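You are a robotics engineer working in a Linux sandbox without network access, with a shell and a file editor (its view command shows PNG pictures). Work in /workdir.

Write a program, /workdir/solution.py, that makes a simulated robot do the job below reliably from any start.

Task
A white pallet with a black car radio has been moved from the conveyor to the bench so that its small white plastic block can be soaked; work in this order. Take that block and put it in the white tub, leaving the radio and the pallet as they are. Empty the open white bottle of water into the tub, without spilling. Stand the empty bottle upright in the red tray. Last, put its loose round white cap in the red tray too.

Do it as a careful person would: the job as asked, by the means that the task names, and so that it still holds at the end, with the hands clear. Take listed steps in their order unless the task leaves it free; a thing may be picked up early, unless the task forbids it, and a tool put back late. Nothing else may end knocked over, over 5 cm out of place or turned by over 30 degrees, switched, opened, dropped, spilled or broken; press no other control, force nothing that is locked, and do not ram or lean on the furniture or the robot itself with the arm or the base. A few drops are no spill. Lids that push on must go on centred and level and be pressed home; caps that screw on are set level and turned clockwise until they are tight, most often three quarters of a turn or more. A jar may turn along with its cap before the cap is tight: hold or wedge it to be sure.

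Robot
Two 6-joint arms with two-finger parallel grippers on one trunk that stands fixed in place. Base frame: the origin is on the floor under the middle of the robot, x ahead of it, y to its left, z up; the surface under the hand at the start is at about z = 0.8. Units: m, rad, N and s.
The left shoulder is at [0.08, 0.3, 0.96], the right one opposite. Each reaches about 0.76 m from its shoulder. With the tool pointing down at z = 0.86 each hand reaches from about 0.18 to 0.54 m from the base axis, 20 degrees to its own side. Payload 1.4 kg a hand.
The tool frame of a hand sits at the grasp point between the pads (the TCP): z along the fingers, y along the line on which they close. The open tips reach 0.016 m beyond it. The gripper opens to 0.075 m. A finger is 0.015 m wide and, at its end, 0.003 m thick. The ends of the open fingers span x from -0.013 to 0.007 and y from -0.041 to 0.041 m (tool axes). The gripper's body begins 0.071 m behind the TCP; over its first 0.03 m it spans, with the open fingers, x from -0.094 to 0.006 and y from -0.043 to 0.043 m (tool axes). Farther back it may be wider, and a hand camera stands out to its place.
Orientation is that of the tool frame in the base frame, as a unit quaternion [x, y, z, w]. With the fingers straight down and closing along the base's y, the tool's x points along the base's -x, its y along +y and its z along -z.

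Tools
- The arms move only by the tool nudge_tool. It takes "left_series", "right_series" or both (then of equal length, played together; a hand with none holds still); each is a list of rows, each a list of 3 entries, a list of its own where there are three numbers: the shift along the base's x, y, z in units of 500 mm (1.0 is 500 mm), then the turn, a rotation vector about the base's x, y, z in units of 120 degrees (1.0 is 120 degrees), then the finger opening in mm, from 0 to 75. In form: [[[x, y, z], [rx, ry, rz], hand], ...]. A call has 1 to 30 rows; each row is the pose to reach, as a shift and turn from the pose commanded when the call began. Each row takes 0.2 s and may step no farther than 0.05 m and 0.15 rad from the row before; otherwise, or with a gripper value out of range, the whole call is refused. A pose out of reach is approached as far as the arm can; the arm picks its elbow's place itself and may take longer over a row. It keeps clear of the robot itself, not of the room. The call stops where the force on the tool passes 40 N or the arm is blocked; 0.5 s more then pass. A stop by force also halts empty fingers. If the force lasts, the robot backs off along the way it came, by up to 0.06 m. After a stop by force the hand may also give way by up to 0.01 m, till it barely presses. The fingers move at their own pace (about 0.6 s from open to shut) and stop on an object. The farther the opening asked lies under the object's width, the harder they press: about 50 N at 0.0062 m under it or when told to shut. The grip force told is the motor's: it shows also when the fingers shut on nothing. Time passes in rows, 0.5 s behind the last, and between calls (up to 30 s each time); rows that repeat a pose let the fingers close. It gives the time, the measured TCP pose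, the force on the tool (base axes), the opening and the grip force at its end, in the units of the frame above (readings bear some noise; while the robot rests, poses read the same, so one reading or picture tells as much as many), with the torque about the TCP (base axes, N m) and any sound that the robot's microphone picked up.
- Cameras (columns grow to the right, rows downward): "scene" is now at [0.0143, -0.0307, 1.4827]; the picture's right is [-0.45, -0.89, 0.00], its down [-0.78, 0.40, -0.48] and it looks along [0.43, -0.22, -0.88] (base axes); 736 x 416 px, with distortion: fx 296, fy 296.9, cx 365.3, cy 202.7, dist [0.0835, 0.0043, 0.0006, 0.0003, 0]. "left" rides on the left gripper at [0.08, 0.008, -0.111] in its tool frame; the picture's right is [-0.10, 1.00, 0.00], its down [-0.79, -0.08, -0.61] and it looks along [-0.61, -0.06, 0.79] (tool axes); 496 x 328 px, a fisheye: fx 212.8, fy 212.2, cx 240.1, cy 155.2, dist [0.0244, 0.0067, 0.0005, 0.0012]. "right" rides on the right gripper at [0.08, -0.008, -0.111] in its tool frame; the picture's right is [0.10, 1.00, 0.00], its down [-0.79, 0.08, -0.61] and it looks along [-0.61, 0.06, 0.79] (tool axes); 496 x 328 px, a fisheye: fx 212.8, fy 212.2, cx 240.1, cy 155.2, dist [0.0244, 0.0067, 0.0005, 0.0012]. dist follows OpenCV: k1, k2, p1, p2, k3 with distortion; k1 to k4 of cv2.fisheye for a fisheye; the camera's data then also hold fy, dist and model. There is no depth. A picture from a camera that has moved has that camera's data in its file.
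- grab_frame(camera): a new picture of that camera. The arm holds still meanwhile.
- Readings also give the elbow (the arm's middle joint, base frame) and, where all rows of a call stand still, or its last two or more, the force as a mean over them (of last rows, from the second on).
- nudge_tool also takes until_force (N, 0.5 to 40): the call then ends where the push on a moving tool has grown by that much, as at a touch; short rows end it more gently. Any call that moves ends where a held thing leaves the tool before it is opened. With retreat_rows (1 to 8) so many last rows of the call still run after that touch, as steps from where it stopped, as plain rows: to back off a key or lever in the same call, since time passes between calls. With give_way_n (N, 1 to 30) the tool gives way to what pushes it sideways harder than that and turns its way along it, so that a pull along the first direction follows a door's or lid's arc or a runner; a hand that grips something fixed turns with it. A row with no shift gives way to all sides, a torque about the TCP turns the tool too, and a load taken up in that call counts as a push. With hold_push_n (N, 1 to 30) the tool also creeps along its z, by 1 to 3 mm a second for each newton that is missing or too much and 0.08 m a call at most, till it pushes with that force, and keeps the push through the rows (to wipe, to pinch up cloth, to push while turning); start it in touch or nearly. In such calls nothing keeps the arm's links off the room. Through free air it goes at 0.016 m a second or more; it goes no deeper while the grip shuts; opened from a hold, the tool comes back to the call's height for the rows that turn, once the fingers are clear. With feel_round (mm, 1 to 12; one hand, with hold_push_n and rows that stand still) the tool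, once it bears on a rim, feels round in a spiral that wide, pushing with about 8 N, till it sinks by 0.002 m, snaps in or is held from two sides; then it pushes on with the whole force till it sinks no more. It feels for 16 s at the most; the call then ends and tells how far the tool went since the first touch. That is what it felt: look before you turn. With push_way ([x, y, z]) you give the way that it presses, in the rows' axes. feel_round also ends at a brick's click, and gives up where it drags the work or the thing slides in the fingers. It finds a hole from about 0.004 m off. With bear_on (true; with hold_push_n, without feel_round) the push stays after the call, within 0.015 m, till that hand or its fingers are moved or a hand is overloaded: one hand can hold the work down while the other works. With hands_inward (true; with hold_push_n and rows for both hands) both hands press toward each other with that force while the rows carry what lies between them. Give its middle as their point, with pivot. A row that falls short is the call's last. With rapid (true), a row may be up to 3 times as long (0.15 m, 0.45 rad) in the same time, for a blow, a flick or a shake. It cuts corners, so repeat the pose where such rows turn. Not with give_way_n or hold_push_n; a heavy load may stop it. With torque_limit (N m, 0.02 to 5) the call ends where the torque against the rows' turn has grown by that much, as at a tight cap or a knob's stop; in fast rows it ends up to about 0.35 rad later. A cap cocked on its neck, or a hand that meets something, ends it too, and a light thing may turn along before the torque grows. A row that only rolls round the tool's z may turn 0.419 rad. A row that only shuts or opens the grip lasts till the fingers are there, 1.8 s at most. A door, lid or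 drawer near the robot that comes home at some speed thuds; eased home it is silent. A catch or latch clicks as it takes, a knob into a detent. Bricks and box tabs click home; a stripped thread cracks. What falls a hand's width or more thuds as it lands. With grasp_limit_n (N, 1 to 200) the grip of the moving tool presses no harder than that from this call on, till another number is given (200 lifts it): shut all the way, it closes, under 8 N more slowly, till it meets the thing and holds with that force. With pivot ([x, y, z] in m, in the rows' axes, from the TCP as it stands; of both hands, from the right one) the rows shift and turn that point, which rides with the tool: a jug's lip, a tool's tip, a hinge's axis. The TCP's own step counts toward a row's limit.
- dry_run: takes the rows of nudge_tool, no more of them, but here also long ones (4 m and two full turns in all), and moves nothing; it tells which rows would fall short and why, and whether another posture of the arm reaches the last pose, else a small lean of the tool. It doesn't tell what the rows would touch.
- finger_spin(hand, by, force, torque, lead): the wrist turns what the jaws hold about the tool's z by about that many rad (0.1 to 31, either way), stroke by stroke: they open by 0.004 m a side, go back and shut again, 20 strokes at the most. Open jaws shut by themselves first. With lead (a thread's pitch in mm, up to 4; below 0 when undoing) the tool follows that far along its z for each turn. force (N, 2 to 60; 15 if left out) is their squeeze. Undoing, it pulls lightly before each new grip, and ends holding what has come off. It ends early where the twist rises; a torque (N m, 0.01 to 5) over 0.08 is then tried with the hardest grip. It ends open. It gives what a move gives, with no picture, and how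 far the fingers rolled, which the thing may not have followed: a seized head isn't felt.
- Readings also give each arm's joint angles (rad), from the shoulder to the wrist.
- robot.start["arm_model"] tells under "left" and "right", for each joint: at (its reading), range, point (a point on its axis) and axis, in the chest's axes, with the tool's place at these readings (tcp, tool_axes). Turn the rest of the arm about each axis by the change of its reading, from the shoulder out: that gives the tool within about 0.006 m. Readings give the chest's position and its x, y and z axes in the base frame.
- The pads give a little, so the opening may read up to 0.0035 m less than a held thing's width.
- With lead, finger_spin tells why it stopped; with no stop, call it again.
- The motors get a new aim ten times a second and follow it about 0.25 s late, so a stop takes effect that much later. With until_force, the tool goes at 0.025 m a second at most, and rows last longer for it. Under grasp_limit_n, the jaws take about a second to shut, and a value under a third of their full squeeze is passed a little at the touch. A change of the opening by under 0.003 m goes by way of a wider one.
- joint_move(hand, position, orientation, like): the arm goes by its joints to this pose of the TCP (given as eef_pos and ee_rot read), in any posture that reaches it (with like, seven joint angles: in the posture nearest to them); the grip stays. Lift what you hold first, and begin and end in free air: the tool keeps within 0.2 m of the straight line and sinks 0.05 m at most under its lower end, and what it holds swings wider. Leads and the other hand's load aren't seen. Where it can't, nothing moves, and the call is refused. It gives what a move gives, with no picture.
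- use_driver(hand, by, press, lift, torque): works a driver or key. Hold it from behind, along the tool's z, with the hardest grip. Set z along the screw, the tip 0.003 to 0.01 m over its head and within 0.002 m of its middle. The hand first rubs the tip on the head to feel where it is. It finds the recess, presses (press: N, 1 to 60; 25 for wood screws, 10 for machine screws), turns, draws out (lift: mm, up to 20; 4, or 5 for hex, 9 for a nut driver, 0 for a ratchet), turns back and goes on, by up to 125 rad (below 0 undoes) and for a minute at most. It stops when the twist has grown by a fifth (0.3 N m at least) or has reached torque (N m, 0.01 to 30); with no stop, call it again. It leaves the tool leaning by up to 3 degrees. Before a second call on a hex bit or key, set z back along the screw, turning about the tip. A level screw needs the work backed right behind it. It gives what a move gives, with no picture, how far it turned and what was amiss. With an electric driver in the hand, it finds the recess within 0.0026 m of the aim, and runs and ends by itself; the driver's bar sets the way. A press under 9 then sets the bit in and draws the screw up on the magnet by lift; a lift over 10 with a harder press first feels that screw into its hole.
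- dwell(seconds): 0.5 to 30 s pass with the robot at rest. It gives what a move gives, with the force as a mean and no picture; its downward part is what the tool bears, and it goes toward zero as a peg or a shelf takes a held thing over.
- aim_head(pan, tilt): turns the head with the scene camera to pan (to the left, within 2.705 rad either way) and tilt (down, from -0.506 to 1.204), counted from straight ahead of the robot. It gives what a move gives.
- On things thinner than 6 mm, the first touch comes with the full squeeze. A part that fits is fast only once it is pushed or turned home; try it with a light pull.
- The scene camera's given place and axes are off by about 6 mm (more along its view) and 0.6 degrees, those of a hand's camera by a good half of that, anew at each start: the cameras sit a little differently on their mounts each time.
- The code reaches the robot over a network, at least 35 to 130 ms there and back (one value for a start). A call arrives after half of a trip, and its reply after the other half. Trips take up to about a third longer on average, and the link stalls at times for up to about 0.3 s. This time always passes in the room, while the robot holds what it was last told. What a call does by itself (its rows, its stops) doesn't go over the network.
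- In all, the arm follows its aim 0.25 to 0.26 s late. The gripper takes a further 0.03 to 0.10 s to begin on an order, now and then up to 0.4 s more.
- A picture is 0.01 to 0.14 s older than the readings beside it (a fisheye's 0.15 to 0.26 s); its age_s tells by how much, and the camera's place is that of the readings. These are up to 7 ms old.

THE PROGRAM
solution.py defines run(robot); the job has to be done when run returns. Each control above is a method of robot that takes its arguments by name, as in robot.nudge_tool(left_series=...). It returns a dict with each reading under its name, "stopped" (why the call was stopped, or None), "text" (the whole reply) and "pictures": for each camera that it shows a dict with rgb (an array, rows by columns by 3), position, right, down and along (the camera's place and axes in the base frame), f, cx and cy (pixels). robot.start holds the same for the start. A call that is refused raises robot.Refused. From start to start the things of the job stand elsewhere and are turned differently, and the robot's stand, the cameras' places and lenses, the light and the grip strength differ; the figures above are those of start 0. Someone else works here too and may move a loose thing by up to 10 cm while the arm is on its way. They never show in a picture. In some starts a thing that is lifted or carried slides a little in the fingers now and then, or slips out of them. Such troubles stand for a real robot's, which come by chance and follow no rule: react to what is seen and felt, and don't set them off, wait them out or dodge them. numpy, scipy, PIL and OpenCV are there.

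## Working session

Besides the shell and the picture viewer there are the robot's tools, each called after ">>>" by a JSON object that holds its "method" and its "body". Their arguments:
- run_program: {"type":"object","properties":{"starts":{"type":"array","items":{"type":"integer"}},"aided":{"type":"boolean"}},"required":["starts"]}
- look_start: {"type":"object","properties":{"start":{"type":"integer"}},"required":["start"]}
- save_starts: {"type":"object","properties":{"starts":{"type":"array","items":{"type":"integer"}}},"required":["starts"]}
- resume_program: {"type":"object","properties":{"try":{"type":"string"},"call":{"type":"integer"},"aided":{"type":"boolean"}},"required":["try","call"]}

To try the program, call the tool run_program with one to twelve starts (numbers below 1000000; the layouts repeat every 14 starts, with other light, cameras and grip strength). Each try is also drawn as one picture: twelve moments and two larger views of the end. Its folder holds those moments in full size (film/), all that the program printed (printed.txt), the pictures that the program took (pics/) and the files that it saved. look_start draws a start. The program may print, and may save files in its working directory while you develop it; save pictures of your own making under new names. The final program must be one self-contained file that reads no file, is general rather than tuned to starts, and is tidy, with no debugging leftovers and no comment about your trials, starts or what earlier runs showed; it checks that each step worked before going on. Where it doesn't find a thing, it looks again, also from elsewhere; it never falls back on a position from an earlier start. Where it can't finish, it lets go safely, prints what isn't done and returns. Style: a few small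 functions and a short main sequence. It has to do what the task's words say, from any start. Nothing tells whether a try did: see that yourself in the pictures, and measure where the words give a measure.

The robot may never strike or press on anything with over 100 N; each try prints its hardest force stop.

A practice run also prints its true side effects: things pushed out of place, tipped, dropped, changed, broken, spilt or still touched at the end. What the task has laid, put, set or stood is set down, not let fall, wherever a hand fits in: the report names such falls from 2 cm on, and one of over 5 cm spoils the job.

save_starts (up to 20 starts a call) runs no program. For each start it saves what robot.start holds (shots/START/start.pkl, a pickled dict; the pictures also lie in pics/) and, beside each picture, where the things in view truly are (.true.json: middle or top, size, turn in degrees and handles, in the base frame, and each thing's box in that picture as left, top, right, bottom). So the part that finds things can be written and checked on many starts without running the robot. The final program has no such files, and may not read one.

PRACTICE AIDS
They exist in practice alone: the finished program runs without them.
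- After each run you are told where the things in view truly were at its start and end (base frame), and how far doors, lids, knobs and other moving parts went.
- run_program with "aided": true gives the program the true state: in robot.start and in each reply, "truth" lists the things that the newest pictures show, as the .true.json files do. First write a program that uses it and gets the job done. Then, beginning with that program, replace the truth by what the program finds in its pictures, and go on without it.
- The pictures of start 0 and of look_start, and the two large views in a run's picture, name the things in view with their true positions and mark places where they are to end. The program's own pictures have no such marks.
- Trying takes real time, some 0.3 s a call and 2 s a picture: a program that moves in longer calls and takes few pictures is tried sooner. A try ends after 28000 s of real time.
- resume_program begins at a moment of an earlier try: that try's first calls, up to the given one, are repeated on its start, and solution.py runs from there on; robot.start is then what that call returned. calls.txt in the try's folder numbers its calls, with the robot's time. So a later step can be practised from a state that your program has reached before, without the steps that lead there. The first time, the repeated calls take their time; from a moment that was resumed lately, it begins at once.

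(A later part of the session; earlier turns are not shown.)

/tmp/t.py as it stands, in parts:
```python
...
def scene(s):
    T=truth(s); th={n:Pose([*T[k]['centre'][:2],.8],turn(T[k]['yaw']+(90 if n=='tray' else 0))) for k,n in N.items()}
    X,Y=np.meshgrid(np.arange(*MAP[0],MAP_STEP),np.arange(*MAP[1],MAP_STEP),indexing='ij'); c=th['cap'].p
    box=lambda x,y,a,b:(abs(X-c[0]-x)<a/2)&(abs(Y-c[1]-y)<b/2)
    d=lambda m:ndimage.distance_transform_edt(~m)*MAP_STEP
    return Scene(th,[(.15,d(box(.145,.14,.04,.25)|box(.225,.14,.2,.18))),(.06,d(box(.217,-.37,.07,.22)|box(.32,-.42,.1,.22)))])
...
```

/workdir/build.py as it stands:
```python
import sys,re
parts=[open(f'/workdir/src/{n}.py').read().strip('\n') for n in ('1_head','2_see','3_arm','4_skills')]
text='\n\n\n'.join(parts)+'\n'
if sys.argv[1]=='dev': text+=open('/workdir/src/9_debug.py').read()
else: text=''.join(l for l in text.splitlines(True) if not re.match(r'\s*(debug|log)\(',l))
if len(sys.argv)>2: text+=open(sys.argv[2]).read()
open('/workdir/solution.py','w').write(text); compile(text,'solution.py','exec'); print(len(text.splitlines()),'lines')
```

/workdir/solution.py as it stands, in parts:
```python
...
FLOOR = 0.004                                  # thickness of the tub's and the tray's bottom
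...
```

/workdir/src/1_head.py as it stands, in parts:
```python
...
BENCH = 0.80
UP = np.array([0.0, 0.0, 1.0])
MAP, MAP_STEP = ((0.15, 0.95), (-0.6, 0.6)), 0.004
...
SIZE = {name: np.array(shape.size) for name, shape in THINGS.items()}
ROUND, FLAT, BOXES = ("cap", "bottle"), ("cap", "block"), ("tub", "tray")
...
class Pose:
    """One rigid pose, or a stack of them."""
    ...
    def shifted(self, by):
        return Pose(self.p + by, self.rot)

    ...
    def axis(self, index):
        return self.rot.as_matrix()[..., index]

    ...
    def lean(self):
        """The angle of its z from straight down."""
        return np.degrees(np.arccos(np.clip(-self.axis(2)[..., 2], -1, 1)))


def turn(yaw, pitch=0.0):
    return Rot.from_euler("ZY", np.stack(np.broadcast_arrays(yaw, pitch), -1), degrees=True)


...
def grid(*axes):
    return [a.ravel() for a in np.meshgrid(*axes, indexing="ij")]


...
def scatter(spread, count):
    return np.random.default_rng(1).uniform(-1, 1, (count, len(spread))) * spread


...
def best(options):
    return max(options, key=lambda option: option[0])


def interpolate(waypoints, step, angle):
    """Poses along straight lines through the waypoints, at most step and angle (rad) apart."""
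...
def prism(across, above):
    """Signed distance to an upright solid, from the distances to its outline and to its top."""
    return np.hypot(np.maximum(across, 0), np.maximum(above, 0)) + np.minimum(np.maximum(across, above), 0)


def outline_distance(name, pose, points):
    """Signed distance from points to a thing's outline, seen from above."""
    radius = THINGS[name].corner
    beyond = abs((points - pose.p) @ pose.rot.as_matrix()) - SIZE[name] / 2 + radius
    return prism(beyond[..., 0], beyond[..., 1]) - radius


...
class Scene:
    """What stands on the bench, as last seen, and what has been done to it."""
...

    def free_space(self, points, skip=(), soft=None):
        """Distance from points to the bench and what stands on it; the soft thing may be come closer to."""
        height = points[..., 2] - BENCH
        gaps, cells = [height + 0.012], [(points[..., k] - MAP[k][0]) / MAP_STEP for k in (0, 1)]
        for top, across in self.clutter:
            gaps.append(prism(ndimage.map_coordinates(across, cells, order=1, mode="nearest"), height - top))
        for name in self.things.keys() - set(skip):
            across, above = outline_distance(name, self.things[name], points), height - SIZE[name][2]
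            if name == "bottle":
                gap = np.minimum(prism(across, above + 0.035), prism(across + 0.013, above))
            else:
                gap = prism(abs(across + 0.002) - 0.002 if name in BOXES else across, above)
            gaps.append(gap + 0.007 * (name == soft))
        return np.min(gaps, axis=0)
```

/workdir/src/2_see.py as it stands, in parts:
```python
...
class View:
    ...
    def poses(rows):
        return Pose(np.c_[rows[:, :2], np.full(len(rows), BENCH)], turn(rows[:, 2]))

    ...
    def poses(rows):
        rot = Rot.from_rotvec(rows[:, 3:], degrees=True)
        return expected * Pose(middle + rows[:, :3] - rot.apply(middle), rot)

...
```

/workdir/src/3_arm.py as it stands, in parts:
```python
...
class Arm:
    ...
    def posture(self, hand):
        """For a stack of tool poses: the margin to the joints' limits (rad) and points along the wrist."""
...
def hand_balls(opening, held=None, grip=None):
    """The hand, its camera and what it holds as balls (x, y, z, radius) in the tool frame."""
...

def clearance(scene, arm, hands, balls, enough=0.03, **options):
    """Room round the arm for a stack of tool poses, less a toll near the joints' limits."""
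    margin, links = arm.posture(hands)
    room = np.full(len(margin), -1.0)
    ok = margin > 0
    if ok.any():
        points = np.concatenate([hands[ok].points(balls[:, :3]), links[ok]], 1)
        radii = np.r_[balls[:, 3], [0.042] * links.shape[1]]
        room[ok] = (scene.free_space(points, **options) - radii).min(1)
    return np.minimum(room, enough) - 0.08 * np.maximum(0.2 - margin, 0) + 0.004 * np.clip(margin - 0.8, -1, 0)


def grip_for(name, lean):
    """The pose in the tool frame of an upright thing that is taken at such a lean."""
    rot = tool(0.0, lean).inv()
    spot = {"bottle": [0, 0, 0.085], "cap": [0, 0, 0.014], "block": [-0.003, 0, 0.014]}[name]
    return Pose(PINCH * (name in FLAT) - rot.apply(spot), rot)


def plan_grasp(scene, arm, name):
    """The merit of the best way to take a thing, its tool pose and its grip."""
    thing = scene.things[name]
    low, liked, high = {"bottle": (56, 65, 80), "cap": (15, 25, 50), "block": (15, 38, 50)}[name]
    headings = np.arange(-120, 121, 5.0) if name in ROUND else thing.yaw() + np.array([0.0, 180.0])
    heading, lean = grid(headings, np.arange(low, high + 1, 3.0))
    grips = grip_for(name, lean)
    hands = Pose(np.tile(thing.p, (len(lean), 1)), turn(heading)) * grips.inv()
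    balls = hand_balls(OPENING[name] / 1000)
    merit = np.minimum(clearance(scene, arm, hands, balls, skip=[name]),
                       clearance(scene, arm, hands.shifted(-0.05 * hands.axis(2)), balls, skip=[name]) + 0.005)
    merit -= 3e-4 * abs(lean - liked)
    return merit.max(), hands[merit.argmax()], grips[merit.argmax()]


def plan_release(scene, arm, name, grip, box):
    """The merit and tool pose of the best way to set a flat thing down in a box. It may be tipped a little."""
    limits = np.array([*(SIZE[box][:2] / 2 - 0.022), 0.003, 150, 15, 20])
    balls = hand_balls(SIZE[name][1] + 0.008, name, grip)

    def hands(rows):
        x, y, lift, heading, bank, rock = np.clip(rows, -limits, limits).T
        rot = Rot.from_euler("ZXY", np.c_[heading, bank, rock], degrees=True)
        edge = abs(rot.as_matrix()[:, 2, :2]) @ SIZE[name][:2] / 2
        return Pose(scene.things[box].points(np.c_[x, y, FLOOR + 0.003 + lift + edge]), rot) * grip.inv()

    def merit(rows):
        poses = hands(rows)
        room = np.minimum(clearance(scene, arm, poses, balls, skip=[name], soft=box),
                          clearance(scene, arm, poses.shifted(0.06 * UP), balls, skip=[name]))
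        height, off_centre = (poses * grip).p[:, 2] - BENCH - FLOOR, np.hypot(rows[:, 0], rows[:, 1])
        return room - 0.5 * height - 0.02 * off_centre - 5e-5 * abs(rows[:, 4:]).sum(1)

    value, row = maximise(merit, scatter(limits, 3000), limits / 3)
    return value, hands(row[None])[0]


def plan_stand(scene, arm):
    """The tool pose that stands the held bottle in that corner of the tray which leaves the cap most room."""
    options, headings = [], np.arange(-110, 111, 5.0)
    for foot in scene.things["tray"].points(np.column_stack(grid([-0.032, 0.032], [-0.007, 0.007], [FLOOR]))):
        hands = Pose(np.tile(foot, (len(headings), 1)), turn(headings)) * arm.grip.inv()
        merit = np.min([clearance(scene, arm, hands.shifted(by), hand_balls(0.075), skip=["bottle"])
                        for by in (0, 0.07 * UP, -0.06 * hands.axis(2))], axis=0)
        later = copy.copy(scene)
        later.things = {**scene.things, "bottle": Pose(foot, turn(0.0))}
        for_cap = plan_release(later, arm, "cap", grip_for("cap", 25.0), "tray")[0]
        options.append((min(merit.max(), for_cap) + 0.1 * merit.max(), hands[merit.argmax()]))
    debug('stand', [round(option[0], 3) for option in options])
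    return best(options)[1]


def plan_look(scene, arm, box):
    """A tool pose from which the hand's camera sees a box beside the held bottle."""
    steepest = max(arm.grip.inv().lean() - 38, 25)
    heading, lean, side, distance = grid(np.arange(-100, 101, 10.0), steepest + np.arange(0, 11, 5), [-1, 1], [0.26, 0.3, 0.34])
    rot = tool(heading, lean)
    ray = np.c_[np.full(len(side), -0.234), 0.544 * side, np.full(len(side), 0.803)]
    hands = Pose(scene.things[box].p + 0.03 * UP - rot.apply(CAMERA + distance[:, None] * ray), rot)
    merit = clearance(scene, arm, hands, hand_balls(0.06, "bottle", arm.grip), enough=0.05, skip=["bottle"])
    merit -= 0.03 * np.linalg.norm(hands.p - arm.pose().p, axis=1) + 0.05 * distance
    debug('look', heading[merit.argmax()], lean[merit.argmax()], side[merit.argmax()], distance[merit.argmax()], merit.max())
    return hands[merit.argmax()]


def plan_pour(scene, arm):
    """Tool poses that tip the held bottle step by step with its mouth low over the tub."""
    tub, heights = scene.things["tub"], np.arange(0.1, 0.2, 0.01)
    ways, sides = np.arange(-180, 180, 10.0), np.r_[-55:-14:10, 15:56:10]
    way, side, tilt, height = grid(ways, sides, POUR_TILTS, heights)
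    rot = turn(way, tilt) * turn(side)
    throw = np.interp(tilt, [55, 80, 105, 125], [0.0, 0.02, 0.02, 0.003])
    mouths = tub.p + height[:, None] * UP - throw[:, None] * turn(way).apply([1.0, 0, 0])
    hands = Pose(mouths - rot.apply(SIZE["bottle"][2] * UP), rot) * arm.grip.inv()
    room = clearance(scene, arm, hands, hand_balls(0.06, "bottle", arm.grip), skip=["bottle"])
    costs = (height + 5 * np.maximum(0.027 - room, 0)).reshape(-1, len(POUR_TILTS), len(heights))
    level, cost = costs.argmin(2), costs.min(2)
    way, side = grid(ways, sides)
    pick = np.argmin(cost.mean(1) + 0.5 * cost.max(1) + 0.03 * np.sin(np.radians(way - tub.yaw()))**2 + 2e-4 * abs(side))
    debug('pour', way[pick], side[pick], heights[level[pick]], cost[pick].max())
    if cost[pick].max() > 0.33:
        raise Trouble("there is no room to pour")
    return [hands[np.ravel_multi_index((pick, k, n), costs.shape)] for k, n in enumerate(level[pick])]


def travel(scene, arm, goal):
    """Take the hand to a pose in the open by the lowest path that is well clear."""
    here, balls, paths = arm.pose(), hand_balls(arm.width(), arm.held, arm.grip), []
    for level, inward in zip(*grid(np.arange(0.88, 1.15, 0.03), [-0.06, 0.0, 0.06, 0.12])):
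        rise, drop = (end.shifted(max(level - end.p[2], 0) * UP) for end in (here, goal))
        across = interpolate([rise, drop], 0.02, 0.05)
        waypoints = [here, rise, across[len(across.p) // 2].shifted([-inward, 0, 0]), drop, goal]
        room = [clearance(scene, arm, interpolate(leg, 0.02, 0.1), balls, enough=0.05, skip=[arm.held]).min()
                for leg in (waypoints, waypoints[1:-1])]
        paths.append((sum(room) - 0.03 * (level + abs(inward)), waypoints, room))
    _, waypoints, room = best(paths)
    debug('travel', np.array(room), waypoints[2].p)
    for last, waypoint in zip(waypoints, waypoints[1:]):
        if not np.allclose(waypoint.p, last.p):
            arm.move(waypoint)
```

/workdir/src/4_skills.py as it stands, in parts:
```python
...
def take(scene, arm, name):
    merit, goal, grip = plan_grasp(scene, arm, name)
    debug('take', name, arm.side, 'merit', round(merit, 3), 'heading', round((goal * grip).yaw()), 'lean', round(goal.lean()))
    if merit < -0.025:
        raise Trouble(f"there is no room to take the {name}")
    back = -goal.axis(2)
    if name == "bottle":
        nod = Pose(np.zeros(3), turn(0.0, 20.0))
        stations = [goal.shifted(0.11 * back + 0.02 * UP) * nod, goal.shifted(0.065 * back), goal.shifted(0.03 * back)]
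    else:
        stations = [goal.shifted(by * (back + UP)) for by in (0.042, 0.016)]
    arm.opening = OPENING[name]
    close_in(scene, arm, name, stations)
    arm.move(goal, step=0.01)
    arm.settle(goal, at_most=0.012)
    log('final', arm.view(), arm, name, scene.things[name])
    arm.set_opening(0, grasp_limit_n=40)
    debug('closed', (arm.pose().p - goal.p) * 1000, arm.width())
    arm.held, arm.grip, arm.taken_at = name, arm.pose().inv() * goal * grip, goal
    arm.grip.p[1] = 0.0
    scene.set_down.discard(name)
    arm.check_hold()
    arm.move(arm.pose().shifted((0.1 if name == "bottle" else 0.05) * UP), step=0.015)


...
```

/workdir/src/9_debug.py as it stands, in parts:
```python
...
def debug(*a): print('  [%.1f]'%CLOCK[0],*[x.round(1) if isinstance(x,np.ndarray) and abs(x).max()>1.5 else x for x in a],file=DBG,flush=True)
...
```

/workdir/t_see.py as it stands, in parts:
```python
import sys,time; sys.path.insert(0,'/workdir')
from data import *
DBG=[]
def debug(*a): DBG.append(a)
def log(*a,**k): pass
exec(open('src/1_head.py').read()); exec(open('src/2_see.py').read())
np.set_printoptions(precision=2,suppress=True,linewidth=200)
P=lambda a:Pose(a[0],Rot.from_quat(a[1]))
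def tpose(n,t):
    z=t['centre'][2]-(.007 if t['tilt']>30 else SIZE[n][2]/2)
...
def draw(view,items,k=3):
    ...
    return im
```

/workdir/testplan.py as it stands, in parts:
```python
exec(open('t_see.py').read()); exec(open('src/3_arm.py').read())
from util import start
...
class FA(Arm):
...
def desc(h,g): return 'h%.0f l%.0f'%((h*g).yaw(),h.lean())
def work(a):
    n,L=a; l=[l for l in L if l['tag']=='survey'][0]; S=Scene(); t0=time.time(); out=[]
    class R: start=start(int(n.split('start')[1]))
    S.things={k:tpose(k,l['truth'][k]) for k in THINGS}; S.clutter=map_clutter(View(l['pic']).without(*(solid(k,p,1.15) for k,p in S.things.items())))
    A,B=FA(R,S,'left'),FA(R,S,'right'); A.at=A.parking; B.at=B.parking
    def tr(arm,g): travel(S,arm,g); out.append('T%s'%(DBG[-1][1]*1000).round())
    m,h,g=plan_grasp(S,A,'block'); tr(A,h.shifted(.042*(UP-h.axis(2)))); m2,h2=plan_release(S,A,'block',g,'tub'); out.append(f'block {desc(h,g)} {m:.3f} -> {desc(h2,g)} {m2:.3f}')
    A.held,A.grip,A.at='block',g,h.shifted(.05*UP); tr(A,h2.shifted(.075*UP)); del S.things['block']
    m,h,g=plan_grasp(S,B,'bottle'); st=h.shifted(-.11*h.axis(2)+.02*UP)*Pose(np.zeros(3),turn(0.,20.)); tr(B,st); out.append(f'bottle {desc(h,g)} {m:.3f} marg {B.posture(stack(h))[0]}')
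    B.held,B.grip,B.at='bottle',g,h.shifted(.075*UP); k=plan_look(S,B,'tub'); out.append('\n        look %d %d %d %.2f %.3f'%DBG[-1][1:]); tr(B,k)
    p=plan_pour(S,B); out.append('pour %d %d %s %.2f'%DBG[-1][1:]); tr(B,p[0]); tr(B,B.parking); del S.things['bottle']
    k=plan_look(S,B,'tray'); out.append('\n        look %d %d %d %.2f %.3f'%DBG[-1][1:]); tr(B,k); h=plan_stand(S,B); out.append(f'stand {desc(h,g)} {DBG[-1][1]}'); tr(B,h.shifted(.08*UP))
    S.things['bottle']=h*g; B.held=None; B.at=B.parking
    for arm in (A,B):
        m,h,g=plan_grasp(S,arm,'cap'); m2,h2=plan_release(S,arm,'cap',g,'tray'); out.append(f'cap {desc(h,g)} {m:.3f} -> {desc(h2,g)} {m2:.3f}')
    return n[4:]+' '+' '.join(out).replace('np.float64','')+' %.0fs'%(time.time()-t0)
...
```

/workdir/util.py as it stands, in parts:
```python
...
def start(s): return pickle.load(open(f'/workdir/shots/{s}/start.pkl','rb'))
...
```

```bash
cd /workdir; python3 - <<'E'
h=open('src/1_head.py').read()
i=h.index('    def free_space(')
h=h[:i]+'''    def free_space(self, points, **slack):
        """Distance from points to the bench and what stands on it. Slack lets them come closer to a thing."""
        height = points[..., 2] - BENCH
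        cells = [(points[..., k] - MAP[k][0]) / MAP_STEP for k in (0, 1)]
        gaps = [height + slack.get("bench", 0.012)]
        for top, across in self.clutter:
            gaps.append(prism(ndimage.map_coordinates(across, cells, order=1, mode="nearest"), height - top))
        for name, pose in self.things.items():
            across, above = outline_distance(name, pose, points), height - SIZE[name][2]
            if name == "bottle":
                gap = np.minimum(prism(across, above + 0.035), prism(across + 0.013, above)) - 0.006
            else:
                gap = prism(abs(across + 0.002) - 0.002 if name in BOXES else across, above)
            gaps.append(gap + slack.get(name, 0))
        return np.min(gaps, axis=0)
'''
open('src/1_head.py','w').write(h)
a=open('src/3_arm.py').read()
i=a.index('def clearance('); j=a.index('def grip_for(')
a=a[:i]+'''def clearance(scene, arm, hands, balls, handled, enough=0.03, **slack):
    """Room between the arm and all but the handled thing for a stack of tool poses, less a toll near the joints' limits."""
    margin, links = arm.posture(hands)
    room, near = np.zeros(len(margin)), margin > -0.3
    if near.any():
        points = np.concatenate([hands[near].points(balls[:, :3]), links[near]], 1)
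        radii = np.r_[balls[:, 3], [0.042] * links.shape[1]]
        room[near] = (scene.free_space(points, **slack, **{str(handled): 1.0}) - radii).min(1)
    return np.minimum(room, enough) - np.interp(margin, [-5, 0, 0.2, 0.8], [2, 0.02, 0.0025, 0])


'''+a[j:]
a=a.replace('''    merit = np.minimum(clearance(scene, arm, hands, balls, skip=[name]),
                       clearance(scene, arm, hands.shifted(-0.05 * hands.axis(2)), balls, skip=[name]) + 0.005)
''','''    merit = np.minimum(clearance(scene, arm, hands, balls, name, bench=0.022 if name in FLAT else 0.012),
                       clearance(scene, arm, hands.shifted(-0.05 * hands.axis(2)), balls, name) + 0.005)
''')
a=a.replace('''clearance(scene, arm, poses, balls, skip=[name], soft=box),
                          clearance(scene, arm, poses.shifted(0.06 * UP), balls, skip=[name]))''','''clearance(scene, arm, poses, balls, name, bench=0.022, **{box: 0.007}),
                          clearance(scene, arm, poses.shifted(0.075 * UP), balls, name))''')
a=a.replace('hand_balls(0.075), skip=["bottle"])','hand_balls(0.075), "bottle")')
a=a.replace('enough=0.05, skip=["bottle"])','"bottle", enough=0.05)').replace('arm.grip), skip=["bottle"])','arm.grip), "bottle")')
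i=a.index('        room = [clearance(scene, arm, interpolate(leg'); j=a.index('    for last, waypoint in')
a=a[:i]+'''        room = clearance(scene, arm, interpolate(waypoints, 0.02, 0.1), balls, arm.held, enough=0.05)
        paths.append((-np.linalg.norm(0.05 - room, 4) - 0.03 * (level + abs(inward)), waypoints, room))
    _, waypoints, room = best(paths)
    debug('travel', np.array([room[0], room.min(), room[-1]]), waypoints[2].p)
'''+a[j:]
open('src/3_arm.py','w').write(a)
s=open('src/4_skills.py').read()
s=s.replace('turn(0.0, 20.0))','turn(0.0, goal.lean() - 45))')
open('src/4_skills.py','w').write(s)
t=open('testplan.py').read()
t=t.replace('turn(0.,20.)','turn(0.,h.lean()-45)').replace("for arm in (A,B):","for arm in (B,):").replace("(DBG[-1][1]*1000).round())","str((DBG[-1][1]*1000).round().astype(int))+'%.2f'%DBG[-1][2][2])").replace("'T%s'%str","'T'+str")
open('testplan.py','w').write(t)
E
grep -n "def tr" testplan.py; OMP_NUM_THREADS=1 python3 testplan.py
```

```text
14:    def tr(arm,g): travel(S,arm,g); out.append('T'+str((DBG[-1][1]*1000).round().astype(int))+'%.2f'%DBG[-1][2][2])
start0 T[50 49 49]0.97 block h0 l48 0.023 -> h-54 l45 0.006 T[35 10 10]0.89 T[50 50 50]1.00 bottle h-30 l65 0.029 marg [0.599] 
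        look 60 27 -1 0.26 0.031 T[49 48 50]1.00 pour 110 -35 [0.15 0.12 0.11 0.1  0.1  0.1  0.1  0.11 0.13 0.14] 0.16 T[49 30 30]0.97 T[44 44 50]1.01 
        look 0 27 1 0.26 0.030 T[50 50 50]0.98 stand h80 l65 [(0.006), (0.006), (0.004), (0.004)] T[50 32 32]1.00 cap h0 l24 0.027 -> h-32 l42 0.003 2s
start1 T[50 48 49]0.97 block h0 l45 0.023 -> h40 l46 0.009 T[32 32 35]0.91 T[50 49 50]1.00 bottle h-30 l65 0.029 marg [0.537] 
        look -50 27 1 0.26 0.031 T[42 42 48]0.97 pour -40 35 [0.16 0.13 0.12 0.11 0.1  0.1  0.11 0.11 0.11 0.12] 0.16 T[48 28 28]0.94 T[40 40 50]1.00 
        look 10 27 1 0.26 0.030 T[50 50 50]0.98 stand h60 l65 [(0.006), (0.005), (0.003), (0.003)] T[50 33 33]1.00 cap h0 l24 0.027 -> h-15 l9 0.004 2s
start2 T[50 49 50]0.96 block h0 l48 0.017 -> h-75 l30 0.023 T[28 28 50]0.89 T[50 49 49]1.00 bottle h55 l62 0.029 marg [0.804] 
        look 90 30 -1 0.26 0.027 T[49 49 50]1.00 pour 130 -15 [0.15 0.12 0.11 0.1  0.1  0.1  0.1  0.1  0.1  0.11] 0.15 T[50 29 29]0.97 T[38 38 50]1.01 
        look 0 30 1 0.30 0.028 T[50 49 50]1.00 stand h-50 l62 [(0.007), (0.006), (0.005), (0.004)] T[50 34 34]1.00 cap h95 l30 0.012 -> h-8 l30 0.002 2s
start3 T[50 50 50]0.96 block h3 l42 0.025 -> h-60 l47 0.012 T[31 18 18]0.89 T[50 50 50]1.01 bottle h45 l56 0.024 marg [0.846] 
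        look -50 25 1 0.26 0.030 T[36 36 48]1.00 pour -50 45 [0.16 0.13 0.12 0.11 0.11 0.12 0.12 0.12 0.13 0.12] 0.20 T[48 32 32]0.94 T[32 32 50]1.00 
        look -40 25 1 0.26 0.030 T[50 50 50]0.98 stand h-45 l56 [(0.005), (0.005), (0.005), (0.005)] T[50 36 36]1.00 cap h20 l24 0.027 -> h-0 l24 0.002 2s
start4 T[50 49 49]0.97 block h0 l48 0.023 -> h-7 l35 0.022 T[36 36 47]0.91 T[50 47 47]1.01 bottle h65 l56 0.026 marg [0.405] 
        look 40 25 -1 0.26 0.028 T[42 41 50]0.97 pour -70 15 [0.16 0.13 0.11 0.11 0.1  0.1  0.11 0.11 0.11 0.12] 0.16 T[50 26 26]0.97 T[40 40 50]1.03 
        look 10 25 1 0.26 0.030 T[50 50 50]0.98 stand h-25 l56 [(0.006), (0.004), (0.005), (0.005)] T[50 35 35]1.00 cap h105 l24 0.026 -> h9 l43 0.003 2s
start5 T[50 50 50]0.96 block h0 l42 0.025 -> h-73 l37 0.022 T[37 37 48]0.94 T[50 50 50]1.00 bottle h10 l56 0.027 marg [1.116] 
        look -20 25 1 0.26 0.030 T[50 49 50]1.00 pour -60 15 [0.15 0.12 0.11 0.1  0.1  0.1  0.1  0.11 0.11 0.11] 0.15 T[50 28 28]0.97 T[46 46 50]1.01 
        look -40 25 1 0.26 0.030 T[50 49 50]1.00 stand h0 l56 [(0.004), (0.004), (0.004), (0.005)] T[50 36 36]1.00 cap h100 l24 0.025 -> h2 l20 0.002 2s
start6 T[50 49 49]0.97 block h0 l45 0.024 -> h-101 l30 0.023 T[36 30 30]0.94 T[50 48 48]1.00 bottle h45 l65 0.028 marg [0.411] 
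        look 50 27 -1 0.26 0.027 T[47 40 50]1.00 pour 140 -15 [0.16 0.13 0.11 0.11 0.1  0.1  0.1  0.1  0.1  0.11] 0.17 T[50 26 26]0.97 T[37 36 50]1.01 
        look 0 27 1 0.30 0.028 T[50 50 50]1.00 stand h75 l65 [(0.004), (0.006), (0.005), (0.005)] T[50 35 35]1.00 cap h95 l27 0.025 -> h28 l45 0.003 2s
start7 T[50 49 49]0.97 block h0 l48 0.023 -> h-73 l38 0.018 T[35 22 22]0.89 T[50 50 50]1.00 bottle h-15 l65 0.030 marg [0.865] 
        look -10 27 1 0.26 0.034 T[50 49 50]0.97 pour 120 -15 [0.15 0.12 0.11 0.1  0.1  0.1  0.1  0.1  0.1  0.11] 0.15 T[50 27 27]0.94 T[41 36 50]1.01 
        look -30 27 1 0.26 0.032 T[50 50 50]0.98 stand h-25 l65 [(0.005), (0.005), (0.005), (0.005)] T[50 35 35]1.00 cap h-15 l24 0.027 -> h-17 l18 0.002 2s
start8 T[50 50 50]0.96 block h0 l42 0.025 -> h-74 l40 0.017 T[31 20 20]0.91 T[50 50 50]1.00 bottle h-5 l65 0.030 marg [0.916] 
        look -20 32 1 0.26 0.032 T[49 49 49]0.97 pour -50 35 [0.16 0.13 0.12 0.11 0.1  0.1  0.11 0.11 0.11 0.12] 0.16 T[49 26 26]0.94 T[35 35 50]1.00 
        look -10 32 1 0.30 0.028 T[50 50 50]0.99 stand h-25 l65 [(0.007), (0.007), (0.005), (0.005)] T[50 36 36]1.00 cap h45 l27 0.024 -> h15 l44 0.005 2s
start9 T[50 50 50]0.96 block h0 l45 0.025 -> h-23 l44 0.018 T[35 35 39]0.91 T[50 48 48]1.00 bottle h40 l65 0.027 marg [0.265] 
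        look 40 27 -1 0.26 0.028 T[37 37 50]0.97 pour -80 15 [0.17 0.13 0.11 0.11 0.1  0.1  0.1  0.1  0.1  0.1 ] 0.17 T[50 31 31]0.97 T[46 39 50]1.01 
        look -20 27 1 0.30 0.030 T[50 50 50]0.99 stand h-65 l65 [(0.008), (0.007), (0.004), (0.004)] T[50 33 33]1.00 cap h20 l24 0.027 -> h54 l44 0.004 2s
start10 T[50 49 49]0.97 block h0 l42 0.025 -> h-82 l30 0.024 T[35 35 50]0.94 T[50 48 48]1.00 bottle h35 l65 0.021 marg [0.249] 
        look -10 27 1 0.26 0.027 T[24 24 50]0.97 pour -40 25 [0.16 0.13 0.11 0.11 0.1  0.1  0.1  0.1  0.11 0.11] 0.16 T[49 27 27]0.97 T[43 43 50]1.03 
        look 10 27 1 0.26 0.028 T[50 50 50]0.98 stand h-25 l65 [(0.006), (0.006), (0.005), (0.005)] T[50 35 35]1.00 cap h95 l30 0.015 -> h21 l46 0.004 2s
start11 T[50 49 50]0.96 block h0 l48 0.009 -> h-66 l43 0.013 T[15 15 17]0.89 T[50 48 48]1.00 bottle h45 l65 0.027 marg [0.309] 
        look 70 27 -1 0.26 0.028 T[40 39 50]0.97 pour 110 -35 [0.15 0.12 0.11 0.1  0.1  0.1  0.1  0.11 0.11 0.11] 0.15 T[49 31 31]0.97 T[45 45 50]1.01 
        look -20 27 1 0.26 0.030 T[50 50 50]0.98 stand h-30 l65 [(0.004), (0.005), (0.004), (0.005)] T[50 36 36]1.00 cap h45 l27 0.026 -> h17 l27 0.002 2s
start12 T[50 49 49]0.97 block h0 l48 0.022 -> h-81 l33 0.020 T[32 25 25]0.91 T[50 49 49]1.00 bottle h35 l65 0.029 marg [0.595] 
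        look 50 27 -1 0.26 0.027 T[48 48 50]1.00 pour -70 15 [0.15 0.12 0.11 0.1  0.1  0.1  0.1  0.1  0.1  0.11] 0.15 T[50 29 29]0.94 T[39 34 50]1.00 
        look 0 27 1 0.30 0.030 T[50 50 50]1.00 stand h-50 l65 [(0.004), (0.005), (0.004), (0.005)] T[50 34 34]1.00 cap h20 l24 0.027 -> h-58 l18 0.002 2s
[0.202] [0.736]
```

```bash
cd /workdir; cat > t_rel.py <<'E'
exec(open('testplan.py').read().split('def work')[0])
class R: start=start(0)
S=Scene(); B=FA(R,S,'right')
src=open('src/3_arm.py').read()
for lift,toll,lean in ((.003,.5,25.),(.003,.5,15.),(.003,.5,35.),(.008,.3,25.),(.008,.15,25.)):
  exec(src[src.index('def plan_release'):src.index('def plan_stand')].replace('0.003, 150','%f, 150'%lift).replace('FLOOR + 0.003 + lift','FLOOR + %f + lift'%lift).replace('0.5 * height','%f * height'%toll))
  print(lift,toll,lean)
  for yaw in (0.,45.,90.,135.):
    tray=Pose([.45,-.26,.8],turn(yaw)); res=[]
    for f in tray.points(np.column_stack(grid([-0.032, 0.032], [-0.007, 0.007], [FLOOR]))):
        S.things={'tray':tray,'bottle':Pose(f,turn(0.))}; g=grip_for('cap',lean); m,h=plan_release(S,B,'cap',g,'tray'); balls=hand_balls(.038,'cap',g); gaps=[]
        for k in S.things:
            T=Scene(); T.things={k:S.things[k]}
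            for up in (0,.04,.075): gaps.append((T.free_space(h.shifted(up*UP).points(balls[:,:3]),bench=1,bottle=.006)-balls[:,3]).min()*1000)
        res.append((m,desc(h,g),np.round(gaps).astype(int),'foot %.0f'%(((h*g).p[2]-.804)*1000),'tilt %.0f'%(180-(h*g).lean())))
    m=best(res); print('   ',yaw,'%.4f'%m[0],*m[1:])
E
OMP_NUM_THREADS=1 python3 t_rel.py
```

```text
0.003 0.5 25.0
    0.0 0.0020 h-49 l25 [-3 -1 24 13 19 30] foot 0 tilt 2
    45.0 0.0047 h47 l44 [ 3 19 41 17 21 21] foot 7 tilt 19
    90.0 0.0022 h43 l18 [-2  0 25 12 16 29] foot 2 tilt 7
    135.0 0.0046 h-49 l45 [ 4 23 43 16 18 18] foot 7 tilt 20
0.003 0.5 15.0
    0.0 0.0043 h-11 l9 [ 1 16 37 14 18 22] foot 3 tilt 10
    45.0 0.0044 h36 l11 [ 2 18 40 15 20 23] foot 6 tilt 11
    90.0 0.0041 h79 l13 [ 1 22 41 14 19 22] foot 5 tilt 12
    135.0 0.0045 h-33 l8 [ 2 16 38 15 18 21] foot 5 tilt 11
0.003 0.5 35.0
    0.0 0.0045 h1 l45 [ 4 21 43 17 20 20] foot 8 tilt 10
    45.0 0.0054 h47 l46 [ 5 23 45 18 19 19] foot 9 tilt 11
    90.0 0.0044 h81 l46 [ 3 25 45 16 17 17] foot 6 tilt 12
    135.0 0.0056 h-47 l43 [ 2 22 41 15 24 24] foot 4 tilt 8
0.008 0.3 25.0
    0.0 0.0080 h6 l43 [11 30 54 24 24 24] foot 21 tilt 18
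    45.0 0.0096 h50 l43 [11 31 55 24 25 25] foot 22 tilt 18
    90.0 0.0079 h82 l43 [11 30 55 24 24 24] foot 21 tilt 18
    135.0 0.0094 h-48 l42 [11 28 55 24 24 24] foot 21 tilt 17
0.008 0.15 25.0
    0.0 0.0110 h3 l43 [10 28 54 24 24 24] foot 21 tilt 18
    45.0 0.0130 h50 l42 [11 31 55 24 24 24] foot 22 tilt 18
    90.0 0.0114 h84 l43 [11 32 55 24 24 24] foot 22 tilt 18
    135.0 0.0125 h-49 l42 [11 28 55 24 24 24] foot 21 tilt 17
```

```bash
cd /workdir; python3 - <<'E'
a=open('src/3_arm.py').read()
a=a.replace('"cap": (15, 25, 50)','"cap": (15, 36, 50)').replace('grip_for("cap", 25.0)','grip_for("cap", 36.0)')
a=a.replace('0.003, 150, 15, 20]','0.004, 150, 12, 15]').replace('FLOOR + 0.003 + lift','FLOOR + 0.004 + lift').replace('room - 0.5 * height','room - 0.35 * height').replace('scatter(limits, 3000), limits / 3)','scatter(limits, 5000), limits / 3, 16, 30)')
open('src/3_arm.py','w').write(a)
E
OMP_NUM_THREADS=1 python3 testplan.py | grep -o "block h.*-> h[-0-9]* l[0-9]* [-0-9.]* T\|cap h.*"; python3 build.py dev
```

```text
block h0 l48 0.023 -> h-53 l46 0.008 T
cap h-20 l36 0.027 -> h-33 l46 0.007 2s
block h0 l45 0.023 -> h-62 l39 0.010 T
cap h-15 l36 0.027 -> h-10 l46 0.005 2s
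block h0 l48 0.017 -> h-72 l33 0.024 T
cap h95 l30 0.011 -> h81 l45 0.007 2s
block h3 l42 0.025 -> h-61 l47 0.014 T
cap h-20 l36 0.027 -> h81 l47 0.005 2s
block h0 l48 0.023 -> h-7 l37 0.022 T
cap h-25 l36 0.027 -> h10 l45 0.006 2s
block h0 l42 0.025 -> h-71 l33 0.023 T
cap h-45 l36 0.024 -> h-44 l46 0.008 2s
block h0 l45 0.024 -> h-100 l33 0.024 T
cap h95 l27 0.023 -> h27 l43 0.004 2s
block h0 l48 0.023 -> h-72 l36 0.019 T
cap h-20 l36 0.027 -> h-62 l46 0.008 2s
block h0 l42 0.025 -> h-74 l41 0.018 T
cap h45 l36 0.026 -> h15 l45 0.007 2s
block h0 l45 0.025 -> h-21 l44 0.019 T
cap h-20 l36 0.027 -> h53 l46 0.008 2s
block h0 l42 0.025 -> h-81 l28 0.025 T
cap h95 l30 0.015 -> h15 l45 0.005 2s
block h0 l48 0.009 -> h-64 l42 0.015 T
cap h5 l36 0.027 -> h-70 l46 0.006 2s
block h0 l48 0.022 -> h-80 l34 0.021 T
cap h-10 l36 0.027 -> h73 l46 0.007 2s
890 lines
```

>>> {"method": "run_program", "body": {"starts": [0,11], "aided": true}}

```text
start 0: the program ran to its end; ended at 310 s after 174 calls; force stops 0; side effects: radio was pushed out of place; radio tuning was changed; radio was to be left alone; picture: runs/008_start0/film.png
truly, at the start (base frame, m): small white edge block middle [0.472, 0.142, 0.809], turned -90.0 degrees; sponge tub middle [0.584, -0.073, 0.82], turned 178.0 degrees; rinse water bottle middle [0.562, -0.177, 0.874], turned 12.0 degrees; reject tray top [0.405, -0.222, 0.804], turned 58.0 degrees; lid middle [0.4, 0.01, 0.808], turned -90.0 degrees; reject tray middle [0.405, -0.222, 0.827], turned 58.0 degrees; radio volume knob middle [0.52, 0.248, 0.855], turned to 0.0 degrees (shut 0.0, open 270.0); radio mute key middle [0.532, 0.256, 0.888], slid to -0.0 (shut 0.0, open 0.001); radio aux key middle [0.534, 0.256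, 0.904], slid to -0.0 (shut 0.0, open 0.001); radio test key middle [0.53, 0.237, 0.888], slid to -0.0 (shut 0.0, open 0.001); radio fm key middle [0.536, 0.256, 0.92], slid to -0.0 (shut 0.0, open 0.001); radio disc key middle [0.532, 0.237, 0.904], slid to -0.0 (shut 0.0, open 0.001); radio am key middle [0.534, 0.237, 0.92], slid to -0.0 (shut 0.0, open 0.001); radio lower left soft key middle [0.527, 0.211, 0.881], slid to -0.0 (shut 0.0, open 0.001); radio power key middle [0.538, 0.246, 0.936], slid to -0.0 (shut 0.0, open 0.001); radio upper left soft key middle [0.53, 0.211, 0.902], slid to -0.0 (shut 0.0, open 0.001)
truly, at the end (base frame, m): sponge tub middle [0.584, -0.074, 0.82], turned 178.0 degrees; rinse water bottle middle [0.444, -0.243, 0.878], turned 44.0 degrees; reject tray top [0.405, -0.222, 0.804], turned 58.0 degrees; lid middle [0.386, -0.21, 0.812], turned -104.0 degrees; reject tray middle [0.405, -0.222, 0.827], turned 58.0 degrees; blue print button middle [0.434, 0.68, 0.877], slid to -0.0 (shut 0.0, open 0.002); printer lid middle [0.51, 0.71, 0.882], turned to -0.0 degrees (shut 0.0, open 110.0); label printer middle [0.476, 0.71, 0.839], turned -90.0 degrees; radio power key middle [0.54, 0.317, 0.923], slid to -0.0 (shut 0.0, open 0.001); radio fm key middle [0.542, 0.327, 0.907], slid to -0.0 (shut 0.0, open 0.001); radio aux key middle [0.541, 0.327, 0.891], slid to -0.0 (shut 0.0, open 0.001); radio am key middle [0.535, 0.308, 0.907], slid to -0.0 (shut 0.0, open 0.001); radio mute key middle [0.54, 0.327, 0.874], slid to -0.0 (shut 0.0, open 0.001); radio disc key middle [0.534, 0.308, 0.891], slid to -0.0 (shut 0.0, open 0.001); radio test key middle [0.533, 0.309, 0.875], slid to -0.0 (shut 0.0, open 0.001); radio upper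 left soft key middle [0.525, 0.285, 0.889], slid to -0.0 (shut 0.0, open 0.001)
truly, parts that move: radio volume knob turns from 0 (shut) to 270 (open) degrees: 0 at the start, 0 to 0 on the way, 0 at the end; radio mute key slides from 0 (shut) to 1 (open) mm: -0 at the start, -0 to -0 on the way, -0 at the end; radio aux key slides from 0 (shut) to 1 (open) mm: -0 at the start, -0 to -0 on the way, -0 at the end; radio test key slides from 0 (shut) to 1 (open) mm: -0 at the start, -0 to -0 on the way, -0 at the end; radio fm key slides from 0 (shut) to 1 (open) mm: -0 at the start, -0 to -0 on the way, -0 at the end; radio disc key slides from 0 (shut) to 1 (open) mm: -0 at the start, -0 to -0 on the way, -0 at the end; radio am key slides from 0 (shut) to 1 (open) mm: -0 at the start, -0 to -0 on the way, -0 at the end; radio lower left soft key slides from 0 (shut) to 1 (open) mm: -0 at the start, -0 to -0 on the way, -0 at the end
the block is not where it was
the left hand does not get to its place
the left hand does not get to its place
Done.

start 11: the program ran to its end; ended at 265 s after 148 calls; force stops 0; side effects: tub was pushed out of place; picture: runs/008_start11/film.png
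truly, at the start (base frame, m): small white edge block middle [0.522, 0.192, 0.809], turned -90.0 degrees; sponge tub middle [0.57, -0.03, 0.82], turned 0.0 degrees; rinse water bottle middle [0.696, -0.045, 0.874], turned 45.0 degrees; reject tray top [0.489, -0.266, 0.804], turned 17.0 degrees; lid middle [0.45, 0.06, 0.808], turned -90.0 degrees; reject tray middle [0.489, -0.266, 0.827], turned 17.0 degrees; radio volume knob middle [0.57, 0.298, 0.855], turned to 0.0 degrees (shut 0.0, open 270.0); radio test key middle [0.58, 0.287, 0.888], slid to -0.0 (shut 0.0, open 0.001); radio lower left soft key middle [0.577, 0.261, 0.881], slid to -0.0 (shut 0.0, open 0.001); radio mute key middle [0.582, 0.306, 0.888], slid to -0.0 (shut 0.0, open 0.001); radio disc key middle [0.582, 0.287, 0.904], slid to -0.0 (shut 0.0, open 0.001); radio upper left soft key middle [0.58, 0.261, 0.902], slid to -0.0 (shut 0.0, open 0.001); radio aux key middle [0.584, 0.306, 0.904], slid to -0.0 (shut 0.0, open 0.001); radio am key middle [0.584, 0.287, 0.92], slid to -0.0 (shut 0.0, open 0.001); radio fm key middle [0.586, 0.306, 0.92], slid to -0.0 (shut 0.0, open 0.001); radio back key middle [0.571, 0.226, 0.844], slid to -0.0 (shut 0.0, open 0.001)
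truly, at the end (base frame, m): small white edge block middle [0.538, 0.012, 0.811], turned -178.0 degrees; sponge tub middle [0.534, 0.015, 0.82], turned -6.0 degrees; rinse water bottle middle [0.492, -0.302, 0.878], turned 63.0 degrees; reject tray top [0.489, -0.266, 0.804], turned 17.0 degrees; lid middle [0.478, -0.248, 0.812], turned -140.0 degrees; reject tray middle [0.489, -0.266, 0.827], turned 17.0 degrees; label printer middle [0.526, 0.76, 0.839], turned -90.0 degrees; printer lid middle [0.56, 0.76, 0.882], turned to -0.0 degrees (shut 0.0, open 110.0); radio fm key middle [0.586, 0.307, 0.92], slid to -0.0 (shut 0.0, open 0.001); radio power key middle [0.588, 0.297, 0.936], slid to -0.0 (shut 0.0, open 0.001); radio aux key middle [0.584, 0.307, 0.904], slid to -0.0 (shut 0.0, open 0.001); radio mute key middle [0.582, 0.307, 0.888], slid to -0.0 (shut 0.0, open 0.001); radio am key middle [0.584, 0.287, 0.92], slid to -0.0 (shut 0.0, open 0.001); radio disc key middle [0.582, 0.287, 0.904], slid to -0.0 (shut 0.0, open 0.001); radio test key middle [0.58, 0.287, 0.888], slid to -0.0 (shut 0.0, open 0.001); radio volume knob middle [0.57, 0.298, 0.855], turned to 0.0 degrees (shut 0.0, open 270.0)
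truly, parts that move: radio volume knob turns from 0 (shut) to 270 (open) degrees: 0 at the start, 0 to 0 on the way, 0 at the end; radio test key slides from 0 (shut) to 1 (open) mm: -0 at the start, -0 to -0 on the way, -0 at the end; radio lower left soft key slides from 0 (shut) to 1 (open) mm: -0 at the start, -0 to -0 on the way, -0 at the end; radio mute key slides from 0 (shut) to 1 (open) mm: -0 at the start, -0 to -0 on the way, -0 at the end; radio disc key slides from 0 (shut) to 1 (open) mm: -0 at the start, -0 to -0 on the way, -0 at the end; radio upper left soft key slides from 0 (shut) to 1 (open) mm: -0 at the start, -0 to -0 on the way, -0 at the end; radio aux key slides from 0 (shut) to 1 (open) mm: -0 at the start, -0 to -0 on the way, -0 at the end; radio am key slides from 0 (shut) to 1 (open) mm: -0 at the start, -0 to -0 on the way, -0 at the end
the left hand does not get to its place
Done.
```

```bash
cd /workdir; grep -v "search\|camera" runs/008_start0/debug.txt | cut -c1-230 | head -70
```

```text
  [8.3] survey {'tub': (array([ 0.587, -0.077]), -1), 'bottle': (array([ 0.566, -0.182]), -5), 'tray': (array([ 0.41 , -0.225]), 148), 'cap': (array([0.406, 0.005]), -11), 'block': (array([0.477, 0.136]), 0)} shade 0.010528109
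  [8.3] take block right merit 0.02 heading 0 lean 48
  [8.3] travel [0.05  0.048 0.048] [ 0.372 -0.187  0.964]
  [23.3] sight block 1.28 change [  8.9 -13.9   1.3] offset [  8.9 -13.9   1.3] twist [ 2.   0.3 -5.4]
  [25.3] TRUTH block [0.472, 0.142, 0.809] -> [0.455, 0.192, 0.809] 0
  [25.3] TRUTH block [0.455, 0.192, 0.809] -> [0.454, 0.197, 0.809] 0
  [25.3] sight block 1.31 change [ 1.1 -5.3  0. ] offset [ 10.1 -19.2   1.3] twist [ 2.8  0.  -5.9]
  [27.7] TRUTH block [0.454, 0.197, 0.809] -> [0.449, 0.211, 0.809] 0
  [27.7] sight block 0.52 change [-11.9 -15.4  -4.1] offset [ -1.9 -34.7  -2.8] twist [ 2.5 -1.7 -5.8]
  [27.7] TROUBLE the block is not where it was
  [31.7] travel [0.033 0.033 0.05 ] [ 0.372 -0.225  0.99 ]
  [38.9] survey {'tub': (array([ 0.587, -0.077]), -1), 'bottle': (array([ 0.566, -0.182]), -5), 'tray': (array([ 0.41 , -0.225]), 148), 'cap': (array([0.406, 0.005]), -1), 'block': (array([0.454, 0.204]), 2)} shade 0.008431815
  [38.9] take block left merit 0.025 heading 2 lean 39
  [38.9] travel [0.05  0.049 0.049] [0.367 0.357 0.968]
  [51.0] sight block 1.34 change [-7.7 16.1 -1.5] offset [ 2.4 -3.1 -0.2] twist [1.3 0.9 5.5]
  [53.0] sight block 1.39 change [-0.606  0.915  0.385] offset [ 1.8 -2.2  0.2] twist [1.3 1.3 5.5]
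  [55.3] sight block 1.37 change [-1.5 -2.8  0.7] offset [ 0.2 -5.   0.9] twist [1.2 1.2 5.7]
  [57.7] settled [-0.148  1.283 -0.643]
  [59.6] closed [-0.048  0.883 -1.043] 0.0491
  [60.9] release merit 0.007 heading -53 lean 48
  [60.9] travel [0.034 0.009 0.013] [0.399 0.051 0.94 ]
  [68.2] sight tub 1.02 change [-0.8  4.7 -4. ] offset [-0.6 -0.3 -3.1] twist [-1.8  1.3  5.4]
  [72.1] settled [ 1.9 -4.2 24.3]
  [72.1] TROUBLE the left hand does not get to its place
  [72.1] travel [0.013 0.005 0.05 ] [0.318 0.244 1.011]
  [80.8] survey {'tub': (array([ 0.587, -0.077]), -1), 'bottle': (array([ 0.566, -0.182]), 6), 'tray': (array([ 0.41 , -0.225]), 148), 'cap': (array([0.406, 0.005]), -11)} shade 0.008849218
  [80.8] release merit 0.007 heading -52 lean 51
  [80.8] travel [0.05  0.008 0.013] [0.446 0.229 1.022]
  [89.0] nudge_tool ['left hand out of reach, approached as far as the arm can: row 12 (row 12: the arm is stretched; short by 0.006 m and 0.017 rad)']
  [91.3] sight tub 1.03 change [ 1.3  0.7 -1.9] offset [ 0.7  0.4 -5. ] twist [-2.   0.3  5.5]
  [95.3] settled [ 5.  -3.  26.8]
  [95.3] TROUBLE the left hand does not get to its place
  [95.3] travel [0.01  0.007 0.05 ] [0.441 0.245 1.026]
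  [103.9] survey {'tub': (array([ 0.587, -0.076]), -1), 'bottle': (array([ 0.566, -0.182]), 6), 'tray': (array([ 0.41 , -0.225]), 148), 'cap': (array([0.406, 0.005]), 12)} shade -0.003632947
  [103.9] release merit 0.011 heading -70 lean 51
  [103.9] travel [ 0.05  -0.001  0.016] [0.336 0.221 0.971]
  [113.8] nudge_tool ['left hand out of reach, approached as far as the arm can: row 4 (row 4: the arm is stretched; short by 0.02 m and 0.087 rad)']
  [113.8] sight tub 0.75 change [2.9 3.3 2.1] offset [ 3.6  3.6 -2.9] twist [0.2 0.8 4.7]
  [118.2] settled [ 2.5 -2.4 11. ]
  [118.2] foot [ 0.611 -0.09   0.823]
  [119.6] TRUTH block [0.609, -0.084, 0.818] -> [0.606, -0.083, 0.813] 0
  [121.4] TRUTH block [0.606, -0.083, 0.813] -> [0.598, -0.084, 0.813] 0
  [121.4] travel [ 0.008 -0.004  0.05 ] [0.316 0.256 0.969]
  [129.6] survey {'tub': (array([ 0.586, -0.079]), -2), 'bottle': (array([ 0.566, -0.182]), -6), 'tray': (array([ 0.41 , -0.225]), 148), 'cap': (array([0.406, 0.005]), 0), 'block': (array([ 0.606, -0.089]), -65)} shade 0.093647726
  [137.8] survey {'tub': (array([ 0.586, -0.079]), -2), 'bottle': (array([ 0.565, -0.182]), -5), 'tray': (array([ 0.41 , -0.225]), 148), 'cap': (array([0.406, 0.005]), 1), 'block': (array([ 0.606, -0.088]), -65)} shade 0.09422151
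  [137.8] take bottle right merit 0.029 heading -30 lean 65
  [137.8] travel [0.05 0.05 0.05] [ 0.389 -0.322  0.996]
  [150.4] sight bottle 0.6 change [  2.5 -17.4   5.3] offset [  6.1 -13.8   2.4] twist [ 0.8 -0.7 -6.7]
  [152.7] sight bottle 0.55 change [-3.3 -0.2 -0.3] offset [  2.8 -13.9   2.1] twist [ 0.2 -1.9 -7.4]
  [155.7] sight bottle 0.76 change [-3.3  7.3 -1.1] offset [-0.5 -6.7  1. ] twist [ 0.1 -0.9 -6.5]
  [157.8] sight bottle 0.74 change [3.8 0.5 3.9] offset [ 3.3 -6.1  4.9] twist [ 0.4  0.6 -6.7]
  [160.1] sight bottle 0.73 change [-4.2  3.3 -4.1] offset [-0.9 -2.8  0.8] twist [-0.   0.9 -6.6]
  [163.4] settled [ 1.5 -0.5  1.7]
  [165.2] closed [1.202 0.011 0.926] 0.0573
  [167.2] look 60.0 26.73141850181547 -1 0.26 0.03090881385346055
  [167.2] travel [0.049 0.048 0.05 ] [ 0.504 -0.105  1.   ]
  [175.0] held 0.86 [7.5 1.2 0.8] [ 0.1 -3.6  0. ]
  [175.0] sight tub 1.1 change [  4.9 -14.9  -4.2] offset [  4.  -17.7  -3.3] twist [ 1.9  1.2 -3.6]
  [178.1] held 0.84 [ 1.479  0.012 -0.266] [-0.016 -0.953  0.217]
  [178.1] sight tub 1.05 change [-0.5 -0.9  1.7] offset [  3.5 -18.6  -1.7] twist [ 1.8  1.1 -3.3]
  [178.1] pour 110.0 -35 [0.15 0.12 0.11 0.1  0.1  0.1  0.11 0.11 0.11 0.12] 0.15563227411015362
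  [178.1] travel [0.049 0.03  0.03 ] [ 0.532 -0.084  0.97 ]
  [186.1] settled [-0.3 -2.3  0.7]
  [186.1] held 0.95 [ 5.3 -0.6  0.9] [-0.6 -3.4  0.2]
  [186.1] entry 0.89 [-6.3  5.4  8. ]
  [213.0] travel [0.032 0.032 0.05 ] [ 0.444 -0.346  1.012]
  [221.1] survey {'tub': (array([ 0.592, -0.079]), -3), 'tray': (array([ 0.41 , -0.225]), 148), 'cap': (array([0.406, 0.005]), 0), 'block': (array([ 0.607, -0.089]), -66)} shade 0.24061668
  [228.6] survey {'tub': (array([ 0.592, -0.078]), -3), 'tray': (array([ 0.41 , -0.225]), 148), 'cap': (array([0.406, 0.005]), 0), 'block': (array([ 0.607, -0.089]), -65)} shade 0.23919986
  [228.6] look 0.0 25 1 0.26 0.02981122794040323
  [228.6] travel [0.05 0.05 0.05] [ 0.345 -0.454  0.985]
```

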